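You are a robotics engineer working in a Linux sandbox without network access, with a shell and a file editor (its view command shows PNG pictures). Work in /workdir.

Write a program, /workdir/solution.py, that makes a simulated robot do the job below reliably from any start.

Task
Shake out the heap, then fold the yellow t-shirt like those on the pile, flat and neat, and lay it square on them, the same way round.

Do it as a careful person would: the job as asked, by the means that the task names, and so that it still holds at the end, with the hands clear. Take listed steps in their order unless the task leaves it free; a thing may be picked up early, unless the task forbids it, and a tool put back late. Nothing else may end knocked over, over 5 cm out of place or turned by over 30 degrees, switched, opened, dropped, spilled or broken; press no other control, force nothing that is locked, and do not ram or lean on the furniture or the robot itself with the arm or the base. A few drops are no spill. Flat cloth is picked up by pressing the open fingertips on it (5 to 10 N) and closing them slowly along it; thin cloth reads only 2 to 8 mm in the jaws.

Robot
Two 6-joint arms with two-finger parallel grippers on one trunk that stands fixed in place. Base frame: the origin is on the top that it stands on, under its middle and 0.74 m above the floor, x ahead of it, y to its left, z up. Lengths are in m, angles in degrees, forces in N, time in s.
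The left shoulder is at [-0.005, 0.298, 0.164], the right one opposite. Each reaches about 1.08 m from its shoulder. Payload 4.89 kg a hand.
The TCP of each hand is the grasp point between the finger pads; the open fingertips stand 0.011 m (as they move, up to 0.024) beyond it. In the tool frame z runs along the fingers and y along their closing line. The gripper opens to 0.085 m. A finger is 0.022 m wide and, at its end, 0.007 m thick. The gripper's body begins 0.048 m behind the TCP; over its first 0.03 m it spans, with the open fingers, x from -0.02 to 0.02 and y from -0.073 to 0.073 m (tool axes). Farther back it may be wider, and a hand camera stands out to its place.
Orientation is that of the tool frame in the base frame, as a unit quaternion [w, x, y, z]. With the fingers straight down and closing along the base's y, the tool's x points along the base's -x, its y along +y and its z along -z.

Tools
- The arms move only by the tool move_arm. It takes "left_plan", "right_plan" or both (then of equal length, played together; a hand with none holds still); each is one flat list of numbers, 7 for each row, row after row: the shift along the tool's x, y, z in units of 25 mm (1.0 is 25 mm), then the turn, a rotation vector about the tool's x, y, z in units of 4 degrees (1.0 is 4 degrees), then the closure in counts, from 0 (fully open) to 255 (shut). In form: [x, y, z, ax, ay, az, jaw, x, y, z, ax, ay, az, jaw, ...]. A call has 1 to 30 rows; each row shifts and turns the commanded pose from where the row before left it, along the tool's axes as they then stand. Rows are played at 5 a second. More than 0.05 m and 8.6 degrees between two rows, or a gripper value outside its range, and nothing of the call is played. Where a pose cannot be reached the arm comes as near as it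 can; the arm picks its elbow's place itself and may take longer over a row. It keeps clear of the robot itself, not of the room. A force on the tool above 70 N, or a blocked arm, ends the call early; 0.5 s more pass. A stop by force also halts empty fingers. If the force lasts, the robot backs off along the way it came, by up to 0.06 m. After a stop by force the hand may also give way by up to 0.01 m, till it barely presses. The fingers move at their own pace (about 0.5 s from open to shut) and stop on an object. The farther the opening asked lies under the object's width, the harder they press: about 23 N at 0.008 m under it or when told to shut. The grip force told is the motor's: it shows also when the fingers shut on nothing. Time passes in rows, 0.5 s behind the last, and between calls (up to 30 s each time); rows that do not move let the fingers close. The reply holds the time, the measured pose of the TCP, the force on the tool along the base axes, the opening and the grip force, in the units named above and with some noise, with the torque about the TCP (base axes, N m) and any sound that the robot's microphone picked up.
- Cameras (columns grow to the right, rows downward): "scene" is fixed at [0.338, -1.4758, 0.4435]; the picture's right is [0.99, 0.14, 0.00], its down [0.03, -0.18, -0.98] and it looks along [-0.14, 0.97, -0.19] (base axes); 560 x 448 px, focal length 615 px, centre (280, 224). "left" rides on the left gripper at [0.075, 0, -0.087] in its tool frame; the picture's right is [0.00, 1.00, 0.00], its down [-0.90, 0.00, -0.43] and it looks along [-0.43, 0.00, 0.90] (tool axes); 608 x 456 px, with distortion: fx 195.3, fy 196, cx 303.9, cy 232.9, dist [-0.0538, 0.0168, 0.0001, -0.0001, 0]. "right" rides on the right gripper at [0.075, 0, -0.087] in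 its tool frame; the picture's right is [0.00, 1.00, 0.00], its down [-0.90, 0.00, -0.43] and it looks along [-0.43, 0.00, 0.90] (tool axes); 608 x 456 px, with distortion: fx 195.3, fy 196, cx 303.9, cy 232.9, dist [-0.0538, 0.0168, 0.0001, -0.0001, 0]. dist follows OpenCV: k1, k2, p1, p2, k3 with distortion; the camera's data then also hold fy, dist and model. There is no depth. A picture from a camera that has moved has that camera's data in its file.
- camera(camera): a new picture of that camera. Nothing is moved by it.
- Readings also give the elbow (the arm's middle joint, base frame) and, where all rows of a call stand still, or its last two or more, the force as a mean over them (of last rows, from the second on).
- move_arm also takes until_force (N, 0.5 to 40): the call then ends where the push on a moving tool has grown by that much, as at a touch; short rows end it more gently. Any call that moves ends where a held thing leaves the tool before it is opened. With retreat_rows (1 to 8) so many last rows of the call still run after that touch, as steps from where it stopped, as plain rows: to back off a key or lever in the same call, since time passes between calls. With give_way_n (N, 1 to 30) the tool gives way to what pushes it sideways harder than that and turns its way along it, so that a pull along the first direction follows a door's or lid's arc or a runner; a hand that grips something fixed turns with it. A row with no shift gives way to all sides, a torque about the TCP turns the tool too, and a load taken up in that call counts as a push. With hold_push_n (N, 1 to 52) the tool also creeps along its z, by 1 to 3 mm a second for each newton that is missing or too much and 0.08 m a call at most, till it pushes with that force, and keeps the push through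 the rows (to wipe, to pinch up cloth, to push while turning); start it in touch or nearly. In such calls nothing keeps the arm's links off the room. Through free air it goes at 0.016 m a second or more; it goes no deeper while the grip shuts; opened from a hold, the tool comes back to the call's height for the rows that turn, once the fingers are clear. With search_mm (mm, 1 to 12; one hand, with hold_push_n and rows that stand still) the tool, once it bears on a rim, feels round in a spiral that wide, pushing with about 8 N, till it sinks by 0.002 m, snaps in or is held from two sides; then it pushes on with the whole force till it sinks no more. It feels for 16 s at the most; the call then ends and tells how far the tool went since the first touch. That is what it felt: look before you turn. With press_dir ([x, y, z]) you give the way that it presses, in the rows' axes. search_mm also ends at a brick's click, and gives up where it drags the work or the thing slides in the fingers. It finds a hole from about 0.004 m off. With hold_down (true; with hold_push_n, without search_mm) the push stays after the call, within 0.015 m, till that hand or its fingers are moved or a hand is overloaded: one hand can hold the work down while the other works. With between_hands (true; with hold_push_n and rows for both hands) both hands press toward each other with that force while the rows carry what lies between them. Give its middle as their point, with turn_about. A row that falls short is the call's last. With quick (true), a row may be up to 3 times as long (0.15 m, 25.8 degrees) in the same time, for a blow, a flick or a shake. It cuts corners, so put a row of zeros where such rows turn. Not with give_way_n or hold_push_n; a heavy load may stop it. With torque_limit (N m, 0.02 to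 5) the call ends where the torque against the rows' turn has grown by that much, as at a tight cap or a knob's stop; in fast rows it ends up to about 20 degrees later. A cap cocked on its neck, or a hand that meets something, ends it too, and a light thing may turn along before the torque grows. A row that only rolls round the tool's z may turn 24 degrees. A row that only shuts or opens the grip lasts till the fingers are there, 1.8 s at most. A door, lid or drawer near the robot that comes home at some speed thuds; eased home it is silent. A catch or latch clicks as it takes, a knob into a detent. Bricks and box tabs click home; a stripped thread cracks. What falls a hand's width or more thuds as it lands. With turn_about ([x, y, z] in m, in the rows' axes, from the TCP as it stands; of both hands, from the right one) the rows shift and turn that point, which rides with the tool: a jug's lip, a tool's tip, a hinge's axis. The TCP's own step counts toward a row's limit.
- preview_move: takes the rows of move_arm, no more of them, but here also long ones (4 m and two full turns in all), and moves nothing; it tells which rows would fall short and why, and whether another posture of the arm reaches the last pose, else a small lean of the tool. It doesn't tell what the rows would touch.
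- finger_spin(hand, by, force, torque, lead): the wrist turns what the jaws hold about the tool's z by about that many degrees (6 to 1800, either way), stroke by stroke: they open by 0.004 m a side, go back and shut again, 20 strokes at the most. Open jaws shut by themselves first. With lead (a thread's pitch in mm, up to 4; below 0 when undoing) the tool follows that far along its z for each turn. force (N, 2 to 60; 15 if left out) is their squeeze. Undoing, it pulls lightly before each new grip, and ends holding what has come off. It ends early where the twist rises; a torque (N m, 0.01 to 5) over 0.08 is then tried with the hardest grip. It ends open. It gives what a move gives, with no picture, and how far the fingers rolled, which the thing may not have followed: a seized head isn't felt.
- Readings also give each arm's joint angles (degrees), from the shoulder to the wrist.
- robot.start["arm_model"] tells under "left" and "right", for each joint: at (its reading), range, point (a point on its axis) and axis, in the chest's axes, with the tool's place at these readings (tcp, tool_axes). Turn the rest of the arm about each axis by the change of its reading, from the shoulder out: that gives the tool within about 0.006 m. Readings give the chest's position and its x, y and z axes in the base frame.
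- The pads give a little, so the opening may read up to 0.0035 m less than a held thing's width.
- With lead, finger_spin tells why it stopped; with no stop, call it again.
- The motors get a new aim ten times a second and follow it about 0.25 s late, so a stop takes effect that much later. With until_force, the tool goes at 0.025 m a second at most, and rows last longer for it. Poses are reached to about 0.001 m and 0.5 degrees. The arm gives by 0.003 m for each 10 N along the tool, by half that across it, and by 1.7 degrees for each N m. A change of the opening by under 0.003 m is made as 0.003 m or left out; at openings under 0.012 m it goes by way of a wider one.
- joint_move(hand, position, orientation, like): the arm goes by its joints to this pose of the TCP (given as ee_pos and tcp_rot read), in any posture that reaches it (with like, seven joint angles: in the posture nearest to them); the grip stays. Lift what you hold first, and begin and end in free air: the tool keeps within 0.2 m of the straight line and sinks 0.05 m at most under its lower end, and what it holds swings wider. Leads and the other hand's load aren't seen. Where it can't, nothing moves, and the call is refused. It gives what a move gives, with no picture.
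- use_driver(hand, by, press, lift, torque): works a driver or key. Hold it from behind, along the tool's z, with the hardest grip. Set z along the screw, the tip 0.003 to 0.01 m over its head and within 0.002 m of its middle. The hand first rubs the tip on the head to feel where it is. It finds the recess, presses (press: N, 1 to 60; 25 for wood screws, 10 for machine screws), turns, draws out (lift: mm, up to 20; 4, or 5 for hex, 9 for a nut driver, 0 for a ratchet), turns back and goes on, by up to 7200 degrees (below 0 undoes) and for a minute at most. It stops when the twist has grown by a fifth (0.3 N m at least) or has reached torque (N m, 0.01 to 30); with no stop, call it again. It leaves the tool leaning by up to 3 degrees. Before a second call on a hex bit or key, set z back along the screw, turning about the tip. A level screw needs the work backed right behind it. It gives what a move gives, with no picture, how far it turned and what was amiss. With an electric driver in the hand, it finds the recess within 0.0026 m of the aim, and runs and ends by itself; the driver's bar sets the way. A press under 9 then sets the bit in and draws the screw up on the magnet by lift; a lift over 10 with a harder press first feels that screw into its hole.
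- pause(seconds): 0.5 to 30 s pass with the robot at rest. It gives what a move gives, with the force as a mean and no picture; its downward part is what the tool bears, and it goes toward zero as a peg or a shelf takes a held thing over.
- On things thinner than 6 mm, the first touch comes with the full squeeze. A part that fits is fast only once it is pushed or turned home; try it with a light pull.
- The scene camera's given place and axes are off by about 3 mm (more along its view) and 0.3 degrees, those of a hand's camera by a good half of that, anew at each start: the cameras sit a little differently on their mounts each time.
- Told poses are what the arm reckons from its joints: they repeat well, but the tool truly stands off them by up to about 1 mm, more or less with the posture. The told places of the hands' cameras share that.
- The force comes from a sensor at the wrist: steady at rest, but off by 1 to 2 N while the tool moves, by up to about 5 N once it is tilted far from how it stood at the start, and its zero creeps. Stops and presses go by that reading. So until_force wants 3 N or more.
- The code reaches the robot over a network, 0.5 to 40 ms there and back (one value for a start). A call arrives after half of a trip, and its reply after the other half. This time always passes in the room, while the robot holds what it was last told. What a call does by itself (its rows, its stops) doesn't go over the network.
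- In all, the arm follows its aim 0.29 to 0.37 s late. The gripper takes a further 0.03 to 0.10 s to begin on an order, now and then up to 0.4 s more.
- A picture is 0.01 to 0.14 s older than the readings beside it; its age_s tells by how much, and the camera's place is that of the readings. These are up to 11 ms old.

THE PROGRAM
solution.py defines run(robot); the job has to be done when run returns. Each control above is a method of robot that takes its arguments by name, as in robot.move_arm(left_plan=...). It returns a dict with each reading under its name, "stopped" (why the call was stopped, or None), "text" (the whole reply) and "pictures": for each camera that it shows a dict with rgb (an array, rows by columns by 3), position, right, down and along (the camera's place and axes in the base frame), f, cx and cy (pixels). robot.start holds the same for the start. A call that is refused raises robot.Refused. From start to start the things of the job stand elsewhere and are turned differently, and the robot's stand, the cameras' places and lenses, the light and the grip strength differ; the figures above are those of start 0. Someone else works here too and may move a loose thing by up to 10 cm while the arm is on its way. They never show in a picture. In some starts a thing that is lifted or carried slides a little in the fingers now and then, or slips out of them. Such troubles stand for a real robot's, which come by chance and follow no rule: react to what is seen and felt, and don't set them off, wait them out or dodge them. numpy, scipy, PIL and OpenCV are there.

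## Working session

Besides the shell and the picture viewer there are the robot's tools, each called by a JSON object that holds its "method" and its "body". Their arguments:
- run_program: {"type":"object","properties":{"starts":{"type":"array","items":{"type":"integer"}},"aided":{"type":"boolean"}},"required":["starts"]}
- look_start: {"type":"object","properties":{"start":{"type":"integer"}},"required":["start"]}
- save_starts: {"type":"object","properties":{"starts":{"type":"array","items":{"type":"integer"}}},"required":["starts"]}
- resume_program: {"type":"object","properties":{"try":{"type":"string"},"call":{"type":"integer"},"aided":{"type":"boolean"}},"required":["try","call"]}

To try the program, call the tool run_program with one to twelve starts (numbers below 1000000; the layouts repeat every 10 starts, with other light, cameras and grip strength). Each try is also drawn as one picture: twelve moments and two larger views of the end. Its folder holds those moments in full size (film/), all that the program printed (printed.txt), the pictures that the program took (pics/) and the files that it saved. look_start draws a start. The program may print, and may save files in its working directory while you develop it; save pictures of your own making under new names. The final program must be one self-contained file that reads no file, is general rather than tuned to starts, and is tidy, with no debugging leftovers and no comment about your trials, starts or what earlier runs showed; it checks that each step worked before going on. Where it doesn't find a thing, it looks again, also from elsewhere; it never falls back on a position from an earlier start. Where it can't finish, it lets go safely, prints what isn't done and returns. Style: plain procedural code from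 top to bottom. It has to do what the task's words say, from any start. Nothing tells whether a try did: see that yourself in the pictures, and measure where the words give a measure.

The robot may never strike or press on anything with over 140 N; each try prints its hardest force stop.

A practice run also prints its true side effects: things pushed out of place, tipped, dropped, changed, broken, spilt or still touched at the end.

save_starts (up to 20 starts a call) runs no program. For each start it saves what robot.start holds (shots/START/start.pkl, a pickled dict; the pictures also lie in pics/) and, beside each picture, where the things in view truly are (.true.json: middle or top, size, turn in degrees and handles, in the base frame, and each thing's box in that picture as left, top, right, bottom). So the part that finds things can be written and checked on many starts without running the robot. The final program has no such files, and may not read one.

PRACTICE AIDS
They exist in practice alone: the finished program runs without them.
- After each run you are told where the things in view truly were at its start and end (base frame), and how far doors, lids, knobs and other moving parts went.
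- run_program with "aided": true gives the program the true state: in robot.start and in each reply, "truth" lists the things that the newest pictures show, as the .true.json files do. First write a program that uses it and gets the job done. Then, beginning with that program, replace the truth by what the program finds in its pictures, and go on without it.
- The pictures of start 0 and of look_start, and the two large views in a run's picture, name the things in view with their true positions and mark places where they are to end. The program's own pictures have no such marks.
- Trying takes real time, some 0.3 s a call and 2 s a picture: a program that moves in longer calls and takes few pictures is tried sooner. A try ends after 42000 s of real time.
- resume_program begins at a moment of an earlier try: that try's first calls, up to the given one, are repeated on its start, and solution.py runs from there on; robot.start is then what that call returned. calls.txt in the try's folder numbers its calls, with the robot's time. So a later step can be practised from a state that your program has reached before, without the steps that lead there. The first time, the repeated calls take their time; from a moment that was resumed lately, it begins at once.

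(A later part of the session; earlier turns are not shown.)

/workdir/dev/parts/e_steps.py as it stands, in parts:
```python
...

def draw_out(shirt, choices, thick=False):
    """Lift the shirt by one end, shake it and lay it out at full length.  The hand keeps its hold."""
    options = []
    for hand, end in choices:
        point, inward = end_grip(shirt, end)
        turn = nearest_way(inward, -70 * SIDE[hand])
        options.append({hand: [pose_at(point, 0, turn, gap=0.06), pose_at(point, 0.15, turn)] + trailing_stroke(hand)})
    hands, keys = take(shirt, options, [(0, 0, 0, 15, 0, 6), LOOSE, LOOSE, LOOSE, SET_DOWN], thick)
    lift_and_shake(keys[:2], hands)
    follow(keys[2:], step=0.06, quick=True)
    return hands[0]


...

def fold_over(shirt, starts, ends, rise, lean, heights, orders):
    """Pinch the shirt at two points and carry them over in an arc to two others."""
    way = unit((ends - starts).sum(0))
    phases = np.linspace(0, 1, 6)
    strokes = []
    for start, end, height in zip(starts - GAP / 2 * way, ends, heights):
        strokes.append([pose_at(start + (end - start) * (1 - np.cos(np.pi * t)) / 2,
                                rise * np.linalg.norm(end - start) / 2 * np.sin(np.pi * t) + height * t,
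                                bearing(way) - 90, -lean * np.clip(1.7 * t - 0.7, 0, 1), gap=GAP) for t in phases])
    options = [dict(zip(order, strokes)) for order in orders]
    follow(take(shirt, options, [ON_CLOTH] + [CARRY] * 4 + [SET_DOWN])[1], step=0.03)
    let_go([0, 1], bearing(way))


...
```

```bash
cd /workdir/dev; cp -r parts parts_C; for f in sub.py ex.py lv.py t10.py t31.py t33.py smoke2.py; do echo "=== $f"; cat $f; done; nproc
```

```text
=== sub.py
def sub(f,a,b):
    p='/workdir/dev/parts/'+f; s=open(p).read(); assert s.count(a)==1,(s.count(a),a); open(p,'w').write(s.replace(a,b))
def between(f,a,b,new):
    p='/workdir/dev/parts/'+f; s=open(p).read(); i=s.index(a); j=s.index(b,i) if b else len(s); open(p,'w').write(s[:i]+new+s[j:])
=== ex.py
import sys; sys.path.insert(0,'/workdir/dev')
import mock
from mock import Mock, Cloth, rend, sheet, os, pickle
from multiprocessing import Pool
import glob, time
exec(''.join(open(f).read() for f in sorted(glob.glob('/workdir/dev/parts/[a-y]_*.py'))))
np.set_printoptions(precision=3,suppress=True,linewidth=200)
def setup(seed=0,flat=None,free=False,**kw):
    cl=Cloth(**kw)
    if flat: cl.flat(*flat)
    m=Mock(seed,cl,'keep' if flat else None)
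    if free: m.say=lambda *a:0; m.free=True
    begin(m); return m,cl
=== lv.py
"""viewer of the practice logs"""
import vis,glob,pickle,cv2,numpy as np,sys,re
def load(f):
    d=pickle.load(open(f,'rb')); p=d['pic']; p['rgb']=cv2.imdecode(p['png'],1)[:,:,::-1].copy()
    for k in('position','right','down','along'): p[k]=np.array(p[k])
    d['n']=int(re.search(r'log_(\d+)',f).group(1)); d['f']=f
    d['shirt']=next((t for t in d['truth'] or [] if t['name']=='yellow t-shirt'),None); return d
def logs(run,pat='*'): return sorted(glob.glob('/workdir/runs/%s/log_*_%s.pkl'%(run,pat)))
def top(d,box=(0.08,0.7,-0.42,0.22),res=0.002,z=0.005,label='',marks=True):
    x0,x1,y0,y1=box; im=vis.topview(d['pic'],x0,x1,y0,y1,z=z,res=res,grid=False)[:round((x1-x0)/res),:round((y1-y0)/res)].copy()
    t=d['shirt']
    if t and marks:
        for p,n in zip(t['own_corners']+[t['neck']],['H0','H1','S0','S1','N']):
            c=(int((p[1]-y0)/res),int((p[0]-x0)/res)); cv2.circle(im,c,2,(255,0,255),-1); cv2.putText(im,n,(c[0]+3,c[1]),0,0.35,(255,0,255))
    cv2.putText(im,label,(3,12),0,0.45,(0,0,255)); return im
def sheet(f,ims,n):
    h=max(i.shape[0] for i in ims); w=max(i.shape[1] for i in ims); ims=[np.pad(i,((0,h-i.shape[0]),(0,w-i.shape[1]),(0,0))) for i in ims]
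    ims+=[np.zeros_like(ims[0])]*(-len(ims)%n); vis.save(f,np.concatenate([np.concatenate(ims[i:i+n],1) for i in range(0,len(ims),n)],0))
if __name__=='__main__':
    ims=[]
    for run in sys.argv[1:]:
        for f in logs(run,'look_*')[2:]:
            d=load(f)
            if d['pic']['position'][0]>0.3: ims.append(top(d,(0.08,0.7,-0.42,0.2) if d['pic']['position'][1]<0.08 else (0.08,0.7,-0.14,0.48),label='%s #%d'%(run[-2:],d['n'])))
    sheet('/tmp/a.png',ims,6)
=== t10.py
from ex import *
import ex
from g5 import piles,names
draw_pattern()
def attempt(f,*a):
    got=[]
    def take(shirt,options,freedom,thick=False):
        t=time.time(); res=[]; P=ex.plan
        def plan(*a,**k): r=P(*a,**k); res.append((round(float(r[1]),3),round(r[2]))); return r
        ex.plan=plan
        try: o,keys=choose(options,freedom)
        except OutOfReach: keys=None
        ex.plan=P; got.append((keys,res,time.time()-t)); raise KeyError
    ex.take=take
    try: f(*a)
    except KeyError: pass
    return got[0]
def fresh(p):
    state.update(holding=[False,False],poses=np.zeros((2,7)),lays=[],setbacks=0,pile=dict(centre=p[:2]+0.004*heading(p[2]),heading=p[2],length=0.213,width=0.177,back=p[:2]-0.102*heading(p[2])))
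def one(p):
    fresh(p); g=spreading_place(); pk=dict(heading=g[2]-180,back=place(g,[(0,0.225)])[0],length=0.222,width=0.184); s=str(p)
    for box,z in((pk,0.0),(dict(state['pile'],length=0.222),PILE_TOP)):
        keys,res,dt=attempt(stack,None,box,z); s+='\n   %s of %d %.1fs'%(min(res,key=lambda r:r[1]),len(res),dt)
        if keys is not None:
            sg=np.sign(np.cos(np.radians(keys[-1,:,3]-p[2]-90)))
            s+=' yaw %s lanes %s %s'%(keys[-1,:,3].round(),((keys[-1,:,:2]-state['pile']['centre'])@heading(p[2]+90)),names[clearances(keys[-1]).argmin()])
            if z>0: s+=''.join('\n        lean %s roll %s'%((-keys[:,h,4]*sg[h]).round().astype(int),(keys[:,h,5]*sg[h]).round().astype(int)) for h in(0,1))
    print(s,flush=True)
if __name__=='__main__': Pool(2).map(one,list(piles))
=== t31.py
"""all lays of the logged batches: before and after"""
from lv import *
import os
out=[]
for run in sorted(os.listdir('/workdir/runs')):
    if not os.path.exists('/workdir/runs/%s/trace.txt'%run): continue
    tr=open('/workdir/runs/%s/trace.txt'%run).read().split('\n')
    steps=[(int(m.group(1)),m.group(2),m.group(3)) for l in tr for m in [re.search(r'#(\d+)\s+>> (\w+)(.*)',l)] if m]
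    looks={int(re.search(r'log_(\d+)',f).group(1)):f for f in logs(run,'look_*')}
    for i,(n,name,args) in enumerate(steps):
        if not name.startswith(('lay_','spread_b')): continue
        nxt=steps[i+1][0] if i+1<len(steps) else 999
        if nxt==n: continue
        after=[k for k in looks if n<k<=nxt]
        if not after: continue
        b=looks[max(k for k in looks if k<=n)]; a=looks[max(after)]
        trouble=[l for l in tr if 'TROUBLE' in l and n<int(re.search(r'#(\d+)',l).group(1))<=nxt]
        out.append(dict(run=run,n=n,name=name,args=args,before=b,after=a,trouble=bool(trouble),next=steps[i+1][1] if i+1<len(steps) else None))
pickle.dump(out,open('/tmp/lays.pkl','wb'))
from collections import Counter
print(Counter((o['run'][:3],o['name']) for o in out))
=== t33.py
from lv import *
from ex import *
import vis
draw_pattern()
L=[o for o in pickle.load(open('/tmp/lays.pkl','rb')) if o['name'].startswith('lay_')]
R=[]
for o in L:
    d=load(o['after']); state['pile']=d['pile']; sh=shirt_in(d['pic'])
    if d['shirt']['lies_open']<0.78 or is_face_up(sh): continue
    goal=spreading_place(); p0,e0=refine(goal,sh); p,e=fit_body(p0,sh)
    g=lambda pts:1000*sample(sh['distance'],place(p,pts))
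    loc=(sh['outline']-p[:2])@np.array([heading(p[2]-90),-heading(p[2])]).T
    pl=(sh['points']-p[:2])@np.array([heading(p[2]-90),-heading(p[2])]).T
    marks=np.array([NECK,(0.09,0.017),(0.125,0.033),(0.16,0.045)])
    o.update(pose=p,e0=e0,e=e,dl=g(marks*[-1,1]),dr=g(marks),tips=(loc[:,0].min(),loc[:,0].max()),area=sh['area'],open=d['shirt']['lies_open'],top=d['shirt']['top_z'],an=d['n'],
        arm=g([(-.16,.19),(.16,.19)]),mid=g([(0,0.016)])[0])
    R.append(o)
pickle.dump(R,open('/tmp/flat.pkl','wb'))
for name in('lay_by_hem','lay_sideways'):
  S=sorted([o for o in R if o['name']==name],key=lambda o:-o['area']); ims=[]
  for o in S:
    print(name[4:],o['run'][-2:],'#%d'%o['an'],o['args'].split()[-1],'open %.2f top %.3f area %.4f all %4.1f body %4.1f'%(o['open'],o['top'],o['area'],o['e0']*1e3,o['e']*1e3),o['dl'].round().astype(int),o['dr'].round().astype(int),'mid %.0f'%o['mid'],'arm',o['arm'].round().astype(int),'tips %.0f %.0f'%tuple(1e3*np.array(o['tips'])))
    ims.append(top(load(o['after']),(0.09,0.67,-0.38,0.16),res=0.0022,label='%s #%d %.4f'%(o['run'][-2:],o['an'],o['area']),marks=False))
  sheet('/tmp/%s.png'%name[4:],ims,7)
=== smoke2.py
"""the built solution.py on the offline cloth, from a flat shirt"""
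import mock,sys,os,io,contextlib,traceback,time,numpy as np
from multiprocessing import Pool
def one(seed):
    d='/tmp/smoke/start%d'%seed; os.system('rm -rf %s; mkdir -p %s'%(d,d)); os.chdir(d); g={}; exec(open('/workdir/solution.py').read().replace('lays=[]','lays=["hem"]*3'),g); t=time.time()
    cl=mock.Cloth(B=8e-6,dt=0.001); cl.flat(0.41,-0.095,102,-1); m=mock.Mock(seed,cl,'keep'); g['PATIENCE']=60
    with open('printed.txt','w') as out, contextlib.redirect_stdout(out):
        try: g['run'](m)
        except Exception: traceback.print_exc(file=out)
        print('t=%.0f awake %.0f cpu %.0f'%(m.t,m.awake,time.time()-t))
    mock.sheet('end.png',[m.shot()],1)
if __name__=='__main__': Pool(2).map(one,[int(a) for a in sys.argv[1:]],1)
2
```

```bash
cd /workdir/dev; for f in mock.py cloth.py smoke.py t35.py t32.py t34.py; do echo "=== $f"; cat $f; done; ls ../runs | tail -30
```

```text
=== mock.py
"""Mock robot on the offline cloth."""
import os; os.environ['OPENBLAS_NUM_THREADS']='1'; os.environ['OMP_NUM_THREADS']='1'
import sys, pickle, time, numpy as np, cv2
cv2.setNumThreads(1)
from scipy.spatial.transform import Rotation as Rot
from cloth import Cloth
import rend, vis
ST=pickle.load(open('/workdir/shots/0/start.pkl','rb')); AM=ST['arm_model']; IDX=[0,1,3,4,5,6]; HANDS=('left','right')
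def rotm(v):
    a=np.sqrt(v@v)
    if a<1e-9: return np.eye(3)
    x,y,z=v/a; K=np.array([[0,-z,y],[z,0,-x],[-y,x,0]]); return np.eye(3)+np.sin(a)*K+(1-np.cos(a))*K@K
def rotv(R):
    v=np.array([R[2,1]-R[1,2],R[0,2]-R[2,0],R[1,0]-R[0,1]])/2; s=np.sqrt(v@v); return v*(np.arctan2(s,(np.trace(R)-1)/2)/s if s>1e-9 else 1)
MD={h:(np.array(AM[h]['point'])[IDX]+[0,0,0.164],np.array(AM[h]['axis'])[IDX],np.array(AM[h]['at'])[IDX],np.array(AM[h]['tcp'])+[0,0,0.164],Rot.from_matrix(np.array(AM[h]['tool_axes']).T).as_matrix(),np.array(AM[h]['range'])[IDX]) for h in HANDS}
def fk(h,q):
    Pn,Ax,at,tcp,T,_=MD[h]; R=np.eye(3); t=np.zeros(3); pts=[]; axs=[]
    for p,a,d in zip(Pn,Ax,np.radians(q-at)):
        pts.append(R@p+t); axs.append(R@a); r=rotm(a/np.sqrt(a@a)*d); t=R@(p-r@p)+t; R=R@r
    return R@tcp+t,R@T,np.array(pts),np.array(axs)
def ik(h,p,R,q):
    q=q.copy(); rg=MD[h][5]
    for _ in range(15):
        P,RR,pts,axs=fk(h,q); e=np.r_[p-P,0.3*rotv(R@RR.T)]
        if e@e<4e-8: break
        J=np.r_[np.cross(axs,P-pts).T,0.3*axs.T]; dq=np.degrees(J.T@np.linalg.solve(J@J.T+1e-4*np.eye(6),e)); q=np.clip(q+dq*min(1,15/np.abs(dq).max()),rg[:,0],rg[:,1])
    return q,np.sqrt(e@e)
def tip(g): return np.sqrt(0.0568**2-(g/2-0.0054)**2)-0.0325
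def body(h,q,gap):
    p,R,J,A=fk(h,q); n=(J[1]-J[0])/np.linalg.norm(J[1]-J[0]); x,y,z=R.T; el=J[2]+n*0.131; G=(170,170,172); K=(35,35,37)
    C=[('base',J[0]*[1,1,0],J[0]+[0,0,0.02],0.068,K),('shoulder',J[0],J[1]+n*0.01,0.062,K),('upper',J[1],el,0.055,G),('elbow',el+n*0.01,J[2],0.06,K),('fore',J[2],J[3],0.042,G),('w1',J[3]-n*0.01,J[4],0.043,K),
       ('w2',J[4],J[5],0.043,K),('w3',J[5]-z*0.01,p-z*0.115,0.043,K),('cam',p+x*0.075-z*0.095,p+x*0.05-z*0.12,0.02,K)]
    for sg in(1,-1): C+=[('link',p-z*0.09+y*sg*0.025,p-z*0.045+y*sg*(0.022+gap*0.45),0.018,K),('finger',p-z*0.04+y*sg*(gap/2+0.012),p+z*(tip(gap)-0.008)+y*sg*(gap/2+0.004),0.008,K)]
    return C
MAST=[('mast',np.array([-0.01,-0.02,0.1]),np.array([-0.19,-0.02,0.9]),0.016,(40,50,70)),('foot',np.array([-0.0,0.01,0.0]),np.array([-0.0,0.01,0.03]),0.042,(90,90,90)),('bracket',np.array([-0.07,-0.0,0.115]),np.array([0.015,-0.0,0.115]),0.035,(30,30,40))]
TT=np.linspace(0,1,9)[:,None]
def clear(A,B):
    a=np.array([c[1]+(c[2]-c[1])*TT for c in A]); p=np.array([c[1] for c in B]); d=np.array([c[2] for c in B])-p
    w=a[:,:,None]-p; t=np.clip((w*d).sum(-1)/(d*d).sum(-1),0,1); D=np.linalg.norm(w-t[...,None]*d,axis=-1).min(1)-np.array([c[3] for c in A])[:,None]-np.array([c[3] for c in B]); i,j=np.unravel_index(D.argmin(),D.shape)
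    return D[i,j],A[i][0],B[j][0]
class Hand:
    def __init__(s,h):
        s.h=h; s.q=MD[h][2].copy(); s.p,s.R=fk(h,s.q)[:2]; s.f1=[s.p.copy(),s.R.copy()]; s.f2=[s.p.copy(),s.R.copy()]; s.cmd=[s.p.copy(),s.R.copy()]; s.gap=s.want=0.085; s.drop(); s.F=np.zeros(3)
    def drop(s): s.tri=[]; s.w=[]; s.loc=[]; s.fing=[]; s.goal=[]; s.armed=set(); s.shut=False; s.nl={1:0,-1:0}
    def targets(s):
        if not s.tri: return np.zeros((0,3))
        f=np.array(s.fing)[:,None]; return s.p+(np.array(s.loc)+np.abs(f)*[0,0,tip(s.gap)]+f*[0,s.gap/2,0])@s.R.T
class Refused(Exception): pass
def heap(cl,seed):
    f='/tmp/heap_%d_%d.npy'%(cl.N,seed)
    if not os.path.exists(f):
        rs=np.random.RandomState(seed); cl.flat(0.3,0,0,rs.choice([1,-1]))
        for rep in range(2):
            t=[]
            while not len(t): _,t,w=cl.cast(cl.X[rs.randint(cl.N)]+[0.002,0.001,1],np.array([0,0,-1.]))
            t,w=t[:2],w[:2]; p=(cl.X[cl.F[t]]*w[...,None]).sum(1)
            for d,T in [((0,0,0.42),1.0)]+[((*rs.randn(2)*0.035,-0.085),0.25) for _ in range(4)]:
                for i in range(int(T/0.02)): q=p+np.array(d)*0.02/T; cl.step(0.02,(t,w,p,q)); p=q
            cl.step(0.8)
        np.save(f,cl.X-np.r_[cl.X[:,:2].mean(0),0])
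    return np.load(f)
class Mock:
    Refused=Refused; free=False
    def __init__(s,seed=0,cl=None,state=None,slip=0.0,**kw):
        s.rs=rs=np.random.RandomState(seed); s.cl=cl=cl or Cloth(**kw); s.H={h:Hand(h) for h in HANDS}; s.t=0.; s.awake=0.; s.film=[]; s.filming=0; s.warn={}; s.slip=slip; s.nextfilm=0; s.view=None
        s.pile=(rs.uniform(0.09,0.155),rs.uniform(0.17,0.21),rs.uniform(-21,21))
        if state is None: cl.set(heap(cl,seed)@rotm(np.array([0,0,rs.uniform(0,6.3)])).T+[rs.uniform(0.14,0.19),rs.uniform(-0.21,-0.18),0])
        elif not isinstance(state,str): cl.set(state)
        cl.pile(*s.pile); s.camerr={h:(rs.randn(3)*0.001,rotm(rs.randn(3)*0.002)) for h in HANDS}; s.cast=np.exp(rs.randn(3)*0.05+rs.randn()*0.12)
        s.start=s.reply(); s.start['arm_model']=AM; s.start['pictures']={h:s.picture(h) for h in HANDS}
    def say(s,k,v):
        if k not in s.warn or s.t-s.warn[k]>5: print('      !! t=%.1f'%s.t,k,v)
        s.warn[k]=s.t
    def reply(s,stopped=None):
        r={'stopped':stopped,'text':'clock','clock':round(s.t,1),'pictures':{}}
        for h,H in s.H.items():
            q=Rot.from_matrix(H.R).as_quat(); r[h+'_ee_pos']=np.round(H.p,4).tolist(); r[h+'_tcp_rot']=[q[3],*q[:3]]
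            r[h+'_opening']=round(max(0.002,0.0009*(H.nl[1]+H.nl[-1])) if H.shut and H.tri else H.gap,4); r[h+'_grip_force']=20. if H.want<0.002 else 0.; r[h+'_contact_force']=np.round(H.F,1).tolist()
            r[h+'_joint angles']=np.insert(H.q,2,0).round(1).tolist()
        return r
    def support(s,p):
        x,y,a=s.pile; c,n=np.cos(np.radians(a)),np.sin(np.radians(a)); d=p[:2]-[x,y]
        return 0.042 if abs(d@[c,n])<0.105 and abs(d@[-n,c])<0.086 else 0.0
    def grip(s,H,dt):
        cl=s.cl; x,y,z=H.R.T; cl_up=None
        if (H.want>H.gap+0.002 or H.shut and H.want>0.012) and H.tri:
            H.drop(); cl.still=0; near=np.linalg.norm(cl.X-H.p,axis=1)<0.09; O=[o for o in s.H.values() if o.tri]
            for _ in range(25): cl.V[near]=0; cl.step(cl.dt,(O[0].tri,O[0].w,O[0].targets(),O[0].targets()) if O else None)
            cl.V[near]=0
        if H.want>H.gap: H.gap=min(H.want,H.gap+0.17*dt); H.armed=set(); H.shut=False; return
        if H.shut or H.want>=H.gap: return
        if (H.p+z*tip(H.gap))[2]<cl.X[:,2].max()+0.01 and np.abs(cl.X-H.p).max(1).min()<0.07:
            for sg in(1,-1):
                for ox in(-0.007,0.007):
                    if (sg,ox) in H.armed: continue
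                    o=H.p+z*tip(H.gap)+y*sg*H.gap/2+x*ox; t,k,w=cl.cast(o,np.array([0,0,-1.])); m=(t>-0.045)&(t<0.012+0.002*len(t))
                    if m.any() and t[m].min()<0.002:
                        H.armed.add((sg,ox)); H.nl[sg]=max(H.nl[sg],m.sum())
                        for i,(a,b,c) in enumerate(zip(t[m],k[m],w[m])): H.tri.append(b); H.w.append(c); H.fing.append(sg); H.loc.append(np.array([ox,0,0])+H.R.T@[0,0,-a]); H.goal.append(np.array([ox,0,0])+H.R.T@[0,0,min(-a,-t[m].max()+(m.sum()-1-i)*cl.D*1.1)])
        H.loc=[a+(b-a)*0.25 for a,b in zip(H.loc,H.goal)]
        n=max(H.nl.values()); stop=max(H.want,min(0.03,2*n*cl.D*0.9)); H.gap=max(min(stop,H.gap),H.gap-0.17*dt)
        L=(cl.X-H.p)@H.R; cl.e['ACC'][(np.abs(L[:,0])<0.025)&(np.abs(L[:,1])<H.gap/2+0.002)&(np.abs(L[:,2])<0.04),:3]=z*cl.g*8*bool(H.tri)+[0,0,cl.g]
        if H.gap<=stop+1e-6 and H.want<0.003:
            H.shut=True
            for ox in(-0.007,0.007):
                for dz in(0.006,0.012,0.02):
                    loc=np.array([ox,0,tip(H.gap)-dz]); t,k,w=cl.cast(H.p+H.R@loc,y)
                    for a,b,c in zip(t,k,w):
                        if abs(a)<H.gap/2+0.005: H.tri.append(b); H.w.append(c); H.fing.append(0); H.loc.append(loc+[0,a,0])
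    def tick(s,dt=0.02):
        cl=s.cl; old=[]; moving=False; cl.e['ACC'][:,:3]=[0,0,cl.g]
        for H in s.H.values():
            a=H.targets(); k=1-np.exp(-dt/0.1); p0=H.p.copy(); g0=H.gap
            for f,g in((H.f1,H.cmd),(H.f2,H.f1)): f[0]=f[0]+(g[0]-f[0])*k; f[1]=f[1]@rotm(rotv(f[1].T@g[1])*k)
            H.p,H.R=H.f2[0].copy(),H.f2[1]; H.F=np.zeros(3); z=H.R[:,2]; pen=0
            for sg in(1,-1):
                o=H.p+z*tip(H.gap)+H.R[:,1]*sg*(H.gap/2+0.003); o[2]-=abs(H.R[2,0])*0.011; fl=s.support(o)
                if o[2]<fl+0.03 and not H.tri: fl+=0.0009*len(cl.cast(o,np.array([0,0,-1.]))[0])
                pen=max(pen,fl-o[2])
            if pen>0: H.p[2]+=pen; H.F[2]=pen*3300
            if H.F[2]>45: s.say('press '+H.h,H.F[2].round())
            s.grip(H,dt); b=H.targets()
            if len(a)!=len(b): a=np.r_[a[:len(b)],b[len(a):]]
            old.append((a,b)); moving|=bool(H.tri) and (np.abs(a-b).max()>2e-5 or g0!=H.gap)
            if H.shut and H.tri and s.slip and H.p[2]>0.08 and s.rs.rand()<s.slip*dt: print('      (slip %s t=%.1f)'%(H.h,s.t)); H.drop(); H.shut=True; H.gap=0; old[-1]=(a[:0],b[:0]); s.lost=True; moving=True
        if moving: cl.still=0
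        Hs=list(s.H.values())
        if cl.still<10:
            X0=cl.X.copy(); tri=Hs[0].tri+Hs[1].tri; s.awake+=dt
            F=cl.step(dt,(tri,Hs[0].w+Hs[1].w,np.r_[old[0][0],old[1][0]],np.r_[old[0][1],old[1][1]]) if tri else None)
            n=len(Hs[0].tri); Hs[0].Fc=F[:n].sum(0); Hs[1].Fc=F[n:].sum(0)
            cl.still=cl.still+1 if np.percentile(np.abs(cl.X-X0),99.5)<0.006*dt else 0
        for H in Hs:
            if H.tri: H.F=H.F+H.Fc
        s.t+=dt
        if os.environ.get('XC') and cl.still<10:
            c=cl.crossings()
            if (c>0)!=(getattr(s,'xc',0)>0): print('   XC',c,round(s.t,2),[(H.shut,len(H.tri),round(H.gap,3),H.F.round(1).tolist()) for H in Hs],cl.uv[cl.F[cl.e['STAT'][6]]].mean(0).round(3),cl.sd[cl.F[cl.e['STAT'][6]]],cl.uv[cl.E[cl.e['STAT'][7]]].mean(0).round(3),cl.sd[cl.E[cl.e['STAT'][7]]])
            s.xc=c
        if s.filming and s.t>=s.nextfilm and cl.still<10: s.nextfilm=s.t+s.filming; s.film.append((s.t,cl.X.copy(),[(H.q.copy(),H.p.copy(),H.R.copy(),H.gap) for H in Hs]))
    def check(s):
        B={h:body(h,H.q,H.gap) for h,H in s.H.items()}; d=clear(B['left'],B['right'])
        if d[0]<0.005: s.say('arms',d)
        for h,C in B.items():
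            d=clear(C[2:],MAST)
            if d[0]<0.005: s.say('mast '+h,d)
            d=clear(C[6:],C[:3])
            if d[0]<0.005: s.say('self '+h,d)
            for c in C[2:]:
                if max(c[1][0],c[2][0])+c[3]>0.697: s.say('wall '+h,c[0])
                if c[0]!='finger' and min(c[1][2]-s.support(c[1]),c[2][2]-s.support(c[2]))-c[3]<0.002: s.say('table '+h,c[0])
            if abs(s.H[h].q[4])<10: s.say('singular '+h,s.H[h].q.round())
    def wait(s,T):
        for _ in range(int(round(T/0.02))): s.tick()
    def pause(s,seconds): s.wait(seconds); return s.reply()
    def move_arm(s,left_plan=None,right_plan=None,quick=False,until_force=None,**kw):
        plans={h:np.reshape(P,(-1,7)) for h,P in(('left',left_plan),('right',right_plan)) if P is not None}; n=len(next(iter(plans.values()))); assert 0<n<=30; b=3 if quick else 1
        for P in plans.values(): assert len(P)==n and (np.linalg.norm(P[:,:3],axis=1)<=2*b+1e-6).all() and (np.linalg.norm(P[:,3:6],axis=1)*4<=8.6*b+1e-6).all(),P
        F0={h:s.H[h].F.copy() for h in plans}; stopped=None; s.lost=False; s.wait(0.1); aim={h:[s.H[h].p.copy(),s.H[h].R.copy()] for h in plans}
        for i in range(n):
            T=0.2; goal={}
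            for h,P in plans.items():
                H=s.H[h]; p,R=aim[h]; aim[h]=[p+R@P[i,:3]*0.025,R@rotm(np.radians(P[i,3:6]*4))]; q,e=(H.q,0) if s.free else ik(h,*aim[h],H.q)
                if e>0.003: s.say('reach '+h,(round(e,3),q.round(),aim[h][0].round(2)))
                T=max(T,np.abs(q-H.q).max()/(150 if quick else 90)); H.q=q; goal[h]=(H.cmd[0],H.cmd[1],*(fk(h,q)[:2] if e>0.003 else aim[h])); w=0.085*(1-P[i,6]/255)
                if abs(w-H.want)>1e-4 and np.abs(P[i,:6]).max()<0.05: T=max(T,0.9)
                H.want=w
                if until_force: T=max(T,np.linalg.norm(P[i,:3]))
            s.check(); m=int(round(T/0.02))
            for k in range(1,m+1):
                for h,(p,R,p2,R2) in goal.items(): s.H[h].cmd=[p+(p2-p)*k/m,R@rotm(rotv(R.T@R2)*k/m)]
                s.tick()
                if until_force and any(np.linalg.norm(s.H[h].F-F0[h])>until_force for h in plans): stopped='the force on the tool changed by as much as was asked'
                if s.lost: stopped='the held thing left the tool'
                if max(np.linalg.norm(H.F) for H in s.H.values())>70: stopped='force above 70'; s.say('FORCE',0)
                if stopped: break
            if stopped:
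                for h in plans: H=s.H[h]; H.cmd=[H.f1[0].copy(),H.f1[1].copy()]; H.q=ik(h,*H.cmd,H.q)[0]
                break
        s.wait(0.7); return s.reply(stopped)
    def tubes(s,skip=None):
        return [c[1:] for h,H in s.H.items() for c in body(h,H.q,H.gap) if not(h==skip and c[0] in('cam','w3','w2'))]+[c[1:] for c in MAST]
    def picture(s,h):
        H=s.H[h]; ref=ST['pictures']['left']; A=np.array([[0,1,0],[-0.9026,0,-0.4306],[-0.4306,0,0.9026]]); pic={k:ref[k] for k in('f','fy','cx','cy','dist')}
        mk=lambda d,R:dict(pic,position=H.p+H.R@([0.075,0,-0.087]+d),right=H.R@R@A[0],down=H.R@R@A[1],along=H.R@R@A[2])
        rgb=rend.render(mk(*s.camerr[h]),s.cl,s.pile,s.tubes(h),s.rs); return dict(mk(np.zeros(3),np.eye(3)),rgb=np.clip(rgb*s.cast,0,255).astype(np.uint8))
    def camera(s,camera): s.wait(0.04); return {'pictures':{camera:s.picture(camera if camera!='scene' else 'left')},'truth':[s.truth()]}
    def at(s,u,v,sd=1): return s.cl.X[s.cl.near(u,v,sd)].astype(float)
    def truth(s):
        T=s.cl.T; return dict(own_corners=[s.at(sg*T[k][0],T[k][1]).round(3).tolist() for k in('hem','st') for sg in(-1,1)],neck=s.at(0,0.015,-1).round(3).tolist(),lies_open=0,top_z=round(float(s.cl.X[:,2].max()),3))
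    def shot(s,view=None,arms=False,X=None): return rend.render(view or rend.top(),s.cl,s.pile,s.tubes() if arms else (),X=X)
    def frames(s,view,items=None):
        out=[]
        for t,X,hs in (items or s.film):
            tb=[c[1:] for h,(q,p,R,g) in zip(HANDS,hs) for c in body(h,ik(h,p,R,q)[0],g)[7:]]; im=rend.render(view,s.cl,s.pile,tb,X=X); cv2.putText(im,'%.1f'%t,(5,30),0,1,(0,0,0),2); out.append(im)
        return out
def sheet(f,ims,cols,scale=1.0):
    ims=[cv2.resize(i,None,fx=scale,fy=scale,interpolation=cv2.INTER_AREA) for i in ims]; ims+=[ims[0]*0]*(-len(ims)%cols)
    vis.save(f,np.concatenate([np.concatenate(ims[i:i+cols],1) for i in range(0,len(ims),cols)],0))
=== cloth.py
"""Offline XPBD t-shirt."""
import numpy as np, cv2
from scipy.spatial import Delaunay
from jit import Jit, aligned
HALF=dict(neck=(0.052,0.0),sh=(0.135,0.038),st=(0.243,0.11),sb=(0.19,0.187),ap=(0.158,0.178),hem=(0.157,0.415))
def seg(a,b,h):
    a,b=np.array(a),np.array(b); n=max(1,int(round(np.linalg.norm(b-a)/h))); return [a+(b-a)*i/n for i in range(n)]
< truncated lines 209-377 >
...               C2[g_nc]=TB[e]
                C3[g_nc]=TC[e]
                CW[g_nc*4]=1.0
                CW[g_nc*4+1]=-q
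                CW[g_nc*4+2]=-s
                CW[g_nc*4+3]=-r
                CN[g_nc]=n
                CD[g_nc]=min(D,sqrt(dot(w,w)))
                CI[g_nc]=1.0/(1.0+q*q+s*s+r*r)
                g_nc+=1
    for k in range(g_nee):
        a=EA[EE1[k]]
        b=EB[EE1[k]]
        c=EA[EE2[k]]
        e=EB[EE2[k]]
        u=X[b]-X[a]
        v=X[e]-X[c]
        w=X[a]-X[c]
        n=cross(u,v)
        l=dot(n,n)
        d=dot(w,n)
        if d*d<RN2*l and l>PAR:
            l=1.0/l
            w=cross(n,w)*l
            s=-dot(v,w)
            r=-dot(u,w)
            if min(min(s,r),min(1.0-s,1.0-r))>0.0 and g_nc<MAXC:
                n=n*sqrt(l)
                if d<0.0:
                    n=-n
                w=R0[a]*(1.0-s)+R0[b]*s-R0[c]*(1.0-r)-R0[e]*r
                C0[g_nc]=a
                C1[g_nc]=b
                C2[g_nc]=c
                C3[g_nc]=e
                CW[g_nc*4]=1.0-s
                CW[g_nc*4+1]=s
                CW[g_nc*4+2]=r-1.0
                CW[g_nc*4+3]=-r
                CN[g_nc]=n
                CD[g_nc]=min(D,sqrt(dot(w,w)))
                CI[g_nc]=1.0/(2.0-2.0*s*(1.0-s)-2.0*r*(1.0-r))
                g_nc+=1
    g_narrows+=1

def contacts(frac:float,mu:float):
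    g_worst=0.0
    for k in range(g_nc):
        a=C0[k]
        b=C1[k]
        c=C2[k]
        e=C3[k]
        w=CW4[k]
        w0=w.x
        w1=w.y
        w2=w.z
        w3=w.w
        r=X[a]*w0+X[b]*w1+X[c]*w2+X[e]*w3
        n=CN[k]
        d=CD[k]*frac-dot(r,n)
        if d>0.0:
            g_worst=max(g_worst,d-CD[k]*(frac-0.5))
            t=r-(P[a]*w0+P[b]*w1+P[c]*w2+P[e]*w3)
            t=t-n*dot(t,n)
            t=(n*d-t*min(1.0,mu*d*rsqrt(dot(t,t)+1e-20)))*CI[k]
            X[a]+=t*w0
            X[b]+=t*w1
            X[c]+=t*w2
            X[e]+=t*w3

def ground():
    for i in range(N):
        p=X[i]
        if p.z<0.06:
            d=HD-p.z
            n=UP[0]
            mu=MUT
            w=p-BOX[0]
            q=vec(dot(w,BOX[1]),dot(w,BOX[2]),w.z)
            q=q-min(max(q,-BOX[3]),BOX[3])
            l=dot(q,q)
            if l<BR2:
                l=sqrt(l)+1e-9
                if BR-l>d:
                    d=BR-l
                    n=(BOX[1]*q.x+BOX[2]*q.y+n*q.z)/l
                    mu=MUP
            if d>0.0:
                t=p-P[i]
                t=t-n*dot(t,n)
                X[i]=p+n*d-t*min(1.0,mu*d*rsqrt(dot(t,t)+1e-20))
        if p.x>0.698:
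            X[i]=X[i]-vec(p.x-0.698,0.0,0.0)

def pins(f:float):
    for k in range(g_np):
        w=PW[k]
        a=PA[k]
        b=PB[k]
        c=PC[k]
        d=(PT0[k]+(PT1[k]-PT0[k])*f-X[a]*w.x-X[b]*w.y-X[c]*w.z)
        d=d*min(1.0,PINMAX*rsqrt(dot(d,d)+1e-20))/dot(w,w)
        X[a]+=d*w.x
        X[b]+=d*w.y
        X[c]+=d*w.z
        PF[k]+=d

def frame(steps:int,npin:int,force:int):
    g_np=npin
    if force>0:
        g_broads=0
        g_narrows=0
        broad()
        narrow()
    for k in range(npin):
        PF[k]=0.0
    for it in range(steps):
        for i in range(N):
            v=V[i]
            d=dot(v,VN[i])
            v=v*DAMP-VN[i]*(d*(DRAG1+DRAG2*abs(d)))+ACC[i]
            v=v*min(1.0,VMAX*rsqrt(dot(v,v)+1e-20))
            P[i]=X[i]
            X[i]+=v
        pins((it+1.0)/steps)
        for k in range(NB):
            a=B0[k]
            b=B1[k]
            c=B2[k]
            e=B3[k]
            w=BK[k]
            w0=w.x
            w1=w.y
            w2=w.z
            w3=w.w
            d=X[a]*w0+X[b]*w1+X[c]*w2+X[e]*w3
            d=(d+(d-P[a]*w0-P[b]*w1-P[c]*w2-P[e]*w3)*BDAMP)*BS[k]
            X[a]-=d*w0
            X[b]-=d*w1
            X[c]-=d*w2
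            X[e]-=d*w3
        for k in range(NE):
            a=EA[k]
            b=EB[k]
            v=X[b]-X[a]
            d=1.0-EL[k]/sqrt(dot(v,v)+1e-12)
            v=v*(max(d,0.0)*EK[k]+min(d,0.0)*KCOMP+0.15*(max(d-0.1,0.0)+max(min(d+0.1,0.0),-0.5)))
            X[a]+=v
            X[b]-=v
        pins((it+1.0)/steps)
        for e in range(REPS):
            for k in range(NS):
                a=SA[k]
                b=SB[k]
                v=X[b]-X[a]
                v=v*max(0.6-SL[k]*rsqrt(dot(v,v)+1e-12),0.0)
                X[a]+=v
                X[b]-=v
            pins((it+1.0)/steps)
        for i in range(N):
            v=X[i]-P[i]
            X[i]=P[i]+v*min(1.0,VMAX*rsqrt(dot(v,v)+1e-20))
        contacts(1.0,MUC)
        ground()
        k=0
        while g_worst>0.0 and k<6:
            contacts(0.7,0.0)
            ground()
            k+=1
        m=0.0
        c0=0.0
        for i in range(N):
            V[i]=X[i]-P[i]
            v=X[i]-XN[i]
            c0+=v
            v=v-g_shift
            m=max(m,v*v)
        g_shift=c0/N
        g_since+=1
        g_age+=1
        if m.x+m.y+m.z>MN2 or g_since>30:
            g_since=0
            g_shift=0.0
            c0=0.0
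            for i in range(N):
                c0+=X[i]-XB[i]
            c0=c0/N
            m=0.0
            f=min(g_age/HOR,1.0)
            for i in range(N):
                v=X[i]-XB[i]-c0-DV[i]*f
                m=max(m,dot(v,v))
            if m>MB2:
                broad()
            narrow()
    STAT[0]=g_nc
    STAT[1]=g_nee
    STAT[2]=g_nvt
    STAT[3]=g_broads
    STAT[4]=g_narrows

def crossings():
    for e in range(NE):
        LO[e]=min(X[EA[e]],X[EB[e]])
        HI[e]=max(X[EA[e]],X[EB[e]])
    cnt=0
    for t in range(NT):
        a=TA[t]
        b=TB[t]
        c=TC[t]
        lo=min(min(X[a],X[b]),X[c])
        hi=max(max(X[a],X[b]),X[c])
        for e in range(NE):
            w=max(max(lo-HI[e],LO[e]-hi),0.0)
            if dot(w,w)<1e-12:
                i=EA[e]
                j=EB[e]
                if i!=a and i!=b and i!=c and j!=a and j!=b and j!=c:
                    u=X[b]-X[a]
                    v=X[c]-X[a]
                    n=cross(u,v)
                    d0=dot(X[i]-X[a],n)
                    d1=dot(X[j]-X[a],n)
                    if d0*d1<0.0:
                        w=X[i]+(X[j]-X[i])*(d0/(d0-d1))-X[a]
                        s=dot(w,cross(v,n))/dot(n,n)
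                        r=dot(w,cross(n,u))/dot(n,n)
                        if min(min(s,r),1.0-s-r)>0.0:
                            cnt+=1
                            STAT[6]=t
                            STAT[7]=e
    STAT[5]=cnt
'''
class Cloth:
    def __init__(s,h=0.016,dt=0.0005,D=0.002,B=1.2e-5,mut=0.5,muc=0.4,mup=0.45,kwarp=600.,kbias=25.,damp=0.8,drag=1.5,T=HALF,reps=2,kcomp=6.):
        V,F,side,bd=mesh(h,T); s.uv=V[:,:2]; s.sd=V[:,2]; s.F=F; s.side=side; s.dt=dt; s.D=D; N=s.N=len(V); s.m=m=0.08/N; s.T=T
        E={}
        for t,f in enumerate(F):
            for k in range(3): E.setdefault(tuple(sorted((f[k],f[(k+1)%3]))),[]).append((t,f[(k+2)%3]))
        rs=np.random.RandomState(0); keys=list(E); keys=[keys[i] for i in rs.permutation(len(keys))]; s.E=np.array(keys)
        e=dict(N=N,NE=len(keys),NT=len(F),HS=32768,MAXP=400000,MAXC=80000)
        def f4(n,a=None):
            x=aligned((n,4),np.float32)
            if a is not None: x[:,:np.shape(a)[1]]=a
            return x
        def f1(a): x=aligned((len(a),),np.float32); x[:]=a; return x
        def i1(a): x=aligned((len(a),),np.int32); x[:]=a; return x
        for k in 'X P V XB XN VN ACC DV'.split(): e[k]=f4(N)
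        e['R0']=f4(N,V*[1,1,D/2]); d=s.uv[s.E[:,0]]-s.uv[s.E[:,1]]; L=np.linalg.norm(d,axis=1)
        ks=np.where((np.abs(d).min(1)<0.2*L)|np.array([k in bd for k in keys]),kwarp,kbias)
        e.update(EA=i1(s.E[:,0]),EB=i1(s.E[:,1]),EL=f1(L),EK=f1(1/(2+m/(ks*dt*dt))),LO=f4(len(L)),ED=f4(len(L)),EI=f1(np.zeros(len(L))),HI=f4(len(L)),NEXT=i1(np.zeros(len(L))),HEAD=i1(np.zeros(32768)))
        st=(ks==kwarp).nonzero()[0][::-1]; e.update(REPS=reps,NS=len(st),SA=i1(s.E[st,0]),SB=i1(s.E[st,1]),SL=f1(0.6*L[st]*1.003))
        BI=[];BK=[];BS=[]; cot=lambda a,b:(a@b)/abs(a[0]*b[1]-a[1]*b[0]); bdamp=4.0
        for k in keys:
            for sd in(1,-1):
                o=[v for t,v in E[k] if side[t]==sd]
                if len(o)!=2: continue
                x0,x1,x2,x3=s.uv[[k[0],k[1],o[0],o[1]]]; e0=x1-x0
                c01,c02,c03,c04=cot(e0,x2-x0),cot(e0,x3-x0),cot(-e0,x2-x1),cot(-e0,x3-x1)
                K=np.array([c03+c04,c01+c02,-c01-c03,-c02-c04]); A=(abs(e0[0]*(x2-x0)[1]-e0[1]*(x2-x0)[0])+abs(e0[0]*(x3-x0)[1]-e0[1]*(x3-x0)[0]))/2
                BI.append((k[0],k[1],o[0],o[1])); BK.append(K); BS.append(1/((1+bdamp)*K@K+m/(B/A*dt*dt)))
        BI=np.array(BI); e.update(NB=len(BI),BK=f4(len(BI),BK),BS=f1(BS),BDAMP=bdamp,**{'B%d'%i:i1(BI[:,i]) for i in range(4)})
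        e.update(TA=i1(F[:,0]),TB=i1(F[:,1]),TC=i1(F[:,2]),G1=f4(len(F)),G2=f4(len(F)),TN=f4(len(F)),STAT=i1(np.zeros(8)))
        for k in 'EE1 EE2 VT1 VT2'.split(): e[k]=i1(np.zeros(400000))
        for k in 'C0 C1 C2 C3'.split(): e[k]=i1(np.zeros(80000))
        e.update(CW4=f4(80000),CN=f4(80000),CD=f1(np.zeros(80000)),CI=f1(np.zeros(80000))); e['CW']=e['CW4'].reshape(-1)
        for k in 'PW PT0 PT1 PF'.split(): e[k]=f4(400)
        for k in 'PA PB PC'.split(): e[k]=i1(np.zeros(400))
        RN=D+0.0012; RB=RN+0.003; s.br=0.028
        e.update(KCOMP=1/(2+m/(kcomp*dt*dt)),D=D,HD=D/2,RN=RN,RN2=RN*RN,RB=RB,RB2=RB*RB,MN2=0.0018**2,MB2=0.005**2,HOR=0.03/dt,ICELL=1/(1.25*h+RB),PAR=(0.1*h*h)**2,MUT=mut,MUC=muc,MUP=mup,BR=s.br,BR2=s.br**2,PINMAX=0.001,
                 DAMP=1-damp*dt,DRAG1=drag*dt,DRAG2=1.5,VMAX=1.3*dt,UP=f4(1,[[0,0,1]]),BOX=f4(4,[[9,9,0],[1,0,0],[0,1,0],[0,0,0]]))
        s.e=e; s.j=Jit(SRC,e)
        s.X=e['X'][:,:3]; s.V=e['V'][:,:3]; s.g=-9.81*dt*dt; e['ACC'][:,2]=s.g; s.dirty=1; s.still=0
    def set(s,X): s.X[:]=X; s.V[:]=0; s.dirty=1; s.still=0
    def flat(s,x,y,yaw=0,up=1):
        c,n=np.cos(np.radians(yaw)),np.sin(np.radians(yaw)); a=0.2-s.uv[:,1]; b=s.uv[:,0]*up
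        s.set(np.c_[x+a*c-b*n,y+a*n+b*c,s.D*(1.05+0.51*s.sd*up)])
    def pile(s,x,y,yaw,size=(0.21,0.172,0.042)):
        c,n=np.cos(np.radians(yaw)),np.sin(np.radians(yaw)); s.e['BOX'][:,:3]=[[x,y,0],[c,n,0],[-n,c,0],[size[0]/2-s.br,size[1]/2-s.br,size[2]+s.D/2-s.br]]
    def step(s,T,pins=None):
        """pins: (tri ids, weights, from, to). Returns the mean force on each pin."""
        e=s.e; n=0
        if pins is not None and len(pins[0]):
            t,w,a,b=pins; n=len(t); e['PA'][:n],e['PB'][:n],e['PC'][:n]=s.F[t].T; e['PW'][:n,:3]=w; e['PT0'][:n,:3]=a; e['PT1'][:n,:3]=b
        k=int(round(T/s.dt)); s.j('frame',k,n,s.dirty); s.dirty=0
        return -e['PF'][:n,:3]*s.m/s.dt**2/k
    def cast(s,o,d):
        """All hits of a line: (t, tri, weights)."""
        A=s.X[s.F].astype(float); u=A[:,1]-A[:,0]; v=A[:,2]-A[:,0]; p=np.cross(d,v); det=(u*p).sum(1); det[np.abs(det)<1e-12]=1e-12
        w=o-A[:,0]; a=(w*p).sum(1)/det; q=np.cross(w,u); b=q@d/det; t=(v*q).sum(1)/det
        k=np.nonzero((a>=0)&(b>=0)&(a+b<=1))[0]; k=k[np.argsort(t[k])]
        return t[k],k,np.c_[1-a[k]-b[k],a[k],b[k]]
    def crossings(s): s.j('crossings'); return int(s.e['STAT'][5])
    def near(s,u,v,sd=1): return int(np.argmin(np.hypot(s.uv[:,0]-u,s.uv[:,1]-v)+(s.sd==-sd)))
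=== smoke.py
"""smoke.py seed...: the built solution.py on the offline cloth"""
import mock,sys,os,io,contextlib,traceback,time,numpy as np
from multiprocessing import Pool
def one(seed):
    d='/tmp/smoke/start%d'%seed; os.system('rm -rf %s; mkdir -p %s'%(d,d)); os.chdir(d); g={}; exec(open('/workdir/solution.py').read(),g); t=time.time()
    m=mock.Mock(seed,mock.Cloth(h=0.016,dt=0.001,B=4e-6),slip=float(os.environ.get('SLIP',0))); g['PATIENCE']=int(os.environ.get('PATIENCE',300))
    with open('printed.txt','w') as out, contextlib.redirect_stdout(out):
        try: g['run'](m)
        except Exception: traceback.print_exc(file=out)
        print('t=%.0f awake %.0f cpu %.0f'%(m.t,m.awake,time.time()-t))
if __name__=='__main__': Pool(2).map(one,[int(a) for a in sys.argv[1:]],1)
=== t35.py
"""edges of the strip and of the packet, across the body's middle line"""
from lv import *
from ex import *
draw_pattern(); np.set_printoptions(precision=0)
for run in sys.argv[1:]:
    tr=open('/workdir/runs/%s/trace.txt'%run).read()
    m=re.findall(r'#(\d+)\s+one side \[([^\]]*)\]',tr); s=re.findall(r'#(\d+)\s+strip .* True',tr); p=re.findall(r'#(\d+)\s+packet .* True',tr)
    if not(m and s): continue
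    pose=np.array(m[-1][1].split(),float)
    get=lambda n:load(glob.glob('/workdir/runs/%s/log_%03d_look*'%(run,int(n)))[0])
    d=get(s[0]); state['pile']=d['pile']; sh=shirt_in(d['pic']); R=np.array([heading(pose[2]-90),-heading(pose[2])]).T
    P=(sh['points']-pose[:2])@R; st=(0.035,0.07,0.11,0.16,0.22,0.3,0.39)
    lo=np.array([P[abs(P[:,1]-v)<0.004,0].min() for v in st]); hi=np.array([P[abs(P[:,1]-v)<0.004,0].max() for v in st])
    print(run[-2:],'strip lo',1e3*lo,'hi',1e3*hi,'w',1e3*(hi-lo),'neck',1e3*(np.array(d['shirt']['neck'][:2])-pose[:2])@R)
    if p:
        d=get(p[0]); sh=shirt_in(d['pic']); P=(sh['points']-pose[:2])@R; st=(0.25,0.3,0.35,0.39)
        lo=np.array([P[abs(P[:,1]-v)<0.004,0].min() for v in st]); hi=np.array([P[abs(P[:,1]-v)<0.004,0].max() for v in st])
        print('      packet lo',1e3*lo,'hi',1e3*hi,'w',1e3*(hi-lo),'neck',1e3*(np.array(d['shirt']['neck'][:2])-pose[:2])@R,'fold',1e3*np.array([P[abs(P[:,0]-u)<0.004,1].min() for u in(-.06,0,.06)]),'end %.0f'%(1e3*P[:,1].max()))
=== t32.py
from lv import *
L=[o for o in pickle.load(open('/tmp/lays.pkl','rb')) if o['name']==sys.argv[1] and o['run'][:3] in sys.argv[2].split(',')]
L=L[int(sys.argv[3]):int(sys.argv[4])]
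ims=[]
for o in L:
    for k in('before','after'):
        d=load(o[k]); ims.append(top(d,(0.08,0.7,-0.42,0.2),res=0.0028,label='%s #%d %.2f %s'%(o['run'][-2:],d['n'],d['shirt']['lies_open'],o['args'].split()[-1] if k=='before' else 'T'*o['trouble'])))
sheet('/tmp/a.png',ims,8); print(len(L))
=== t34.py
from lv import *
L=[o for o in pickle.load(open('/tmp/lays.pkl','rb')) if o['name']=='spread_between_ends'][int(sys.argv[1]):int(sys.argv[2])]
ims=[]
for o in L:
    d=load(o['before']); y=d['pic']['position'][1]; box=(0.22,0.68,-0.16,0.46) if y>0 else (0.22,0.68,-0.46,0.16)
    im=top(d,box,res=0.0028,label='%s #%d'%(o['run'][-2:],d['n']))
    try:
        e=eval(o['args']); cv2.circle(im,(int((e[1]-box[2])/0.0028),int((e[0]-box[0])/0.0028)),18,(0,255,0))
    except Exception: pass
    ims.append(im)
    d=load(o['after']); ims.append(top(d,(0.16,0.62,-0.42,0.2),res=0.0028,label='%.2f %s'%(d['shirt']['lies_open'],'T'*o['trouble'])))
sheet('/tmp/a.png',ims,8); print(len(L))
012_start46
012_start47
012_start48
012_start49
012_start50
012_start51
012_start52
012_start53
013_start20
013_start21
013_start22
013_start23
013_start24
013_start25
013_start26
013_start27
013_start28
013_start29
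014_start54
014_start55
014_start56
014_start57
014_start58
014_start59
014_start60
014_start61
014_start62
014_start63
014_start64
014_start65
```

```bash
cd /workdir/dev; python t31.py; cat v8.py; for r in ../runs/014_start*; do echo -n "${r: -2}: "; grep -h ">> " $r/trace.txt | awk '{printf "%s(%d) ", $5, $1}' | sed 's/spread_between_ends/ENDS/g; s/draw_out/d/g; s/lay_by_hem/HEM/g; s/lay_sideways/SIDE/g; s/fold_over/f/g'; echo; done
```

```text
Counter({('012', 'lay_sideways'): 47, ('012', 'lay_by_hem'): 26, ('012', 'spread_between_ends'): 22, ('014', 'spread_between_ends'): 22, ('014', 'lay_by_hem'): 17, ('014', 'lay_sideways'): 12})
from lv import *
import ex
ims=[]; keep=[]
for run in sys.argv[1:]:
    row=[]
    for f in logs(run,'look_*')[2:]:
        d=load(f)
        if d['pic']['position'][0]>0.3 and d['pic']['position'][1]<0.06 and d['pile'] and d['shirt'] and d['shirt']['lies_open']>0.36 and d['shirt']['top_z']<0.1:
            row.append(top(d,(0.08,0.7,-0.42,0.2),res=0.0028,label='%s #%d %.2f z%.3f'%(run[-2:],d['n'],d['shirt']['lies_open'],d['shirt']['top_z']))); keep.append(f)
    ims+=row
sheet('/tmp/a.png',ims,8); pickle.dump(keep,open('/tmp/keep.pkl','wb')); print(len(ims))
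54: d(4) d(34) d(54) ENDS(72) d(99) ENDS(123) SIDE(154) HEM(190) f(221) f(243) f(263) stack(294) 
55: d(5) d(37) d(60) ENDS(78) HEM(99) f(137) f(153) f(172) stack(197) stack(232) 
56: d(4) d(34) ENDS(52) d(79) ENDS(102) SIDE(126) SIDE(159) SIDE(190) HEM(216) HEM(253) f(286) f(306) f(325) stack(356) 
57: d(4) d(33) d(53) ENDS(71) d(95) d(120) d(144) ENDS(163) SIDE(189) HEM(220) f(254) f(273) f(294) f(315) stack(343) 
58: d(5) d(37) ENDS(56) HEM(84) HEM(122) SIDE(152) HEM(182) f(212) f(232) f(252) stack(287) stack(321) 
59: d(4) ENDS(35) HEM(57) f(95) f(118) f(137) f(161) stack(189) stack(223) 
60: d(5) d(37) d(57) ENDS(74) HEM(96) d(134) d(159) ENDS(177) HEM(200) f(232) f(252) f(276) stack(304) 
61: d(5) d(37) d(57) ENDS(74) d(102) ENDS(123) d(147) d(170) ENDS(192) d(220) ENDS(239) 
62: d(6) d(33) ENDS(50) d(73) d(96) ENDS(114) SIDE(141) HEM(174) SIDE(206) HEM(234) f(265) f(285) f(306) stack(334) 
63: d(5) d(30) d(50) ENDS(66) HEM(89) d(124) d(150) ENDS(168) HEM(193) f(232) f(259) f(279) stack(318) 
64: d(5) d(40) d(61) ENDS(78) SIDE(102) SIDE(135) HEM(171) f(204) f(228) f(249) stack(283) 
65: d(5) d(37) d(61) ENDS(82) d(110) d(133) ENDS(151) SIDE(178) SIDE(210) HEM(241) f(278) 
```

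```bash
cd /workdir/dev; python t34.py 0 20
```

```text
20
```

```bash
cd /workdir/dev; python t34.py 22 44
```

```text
22
```

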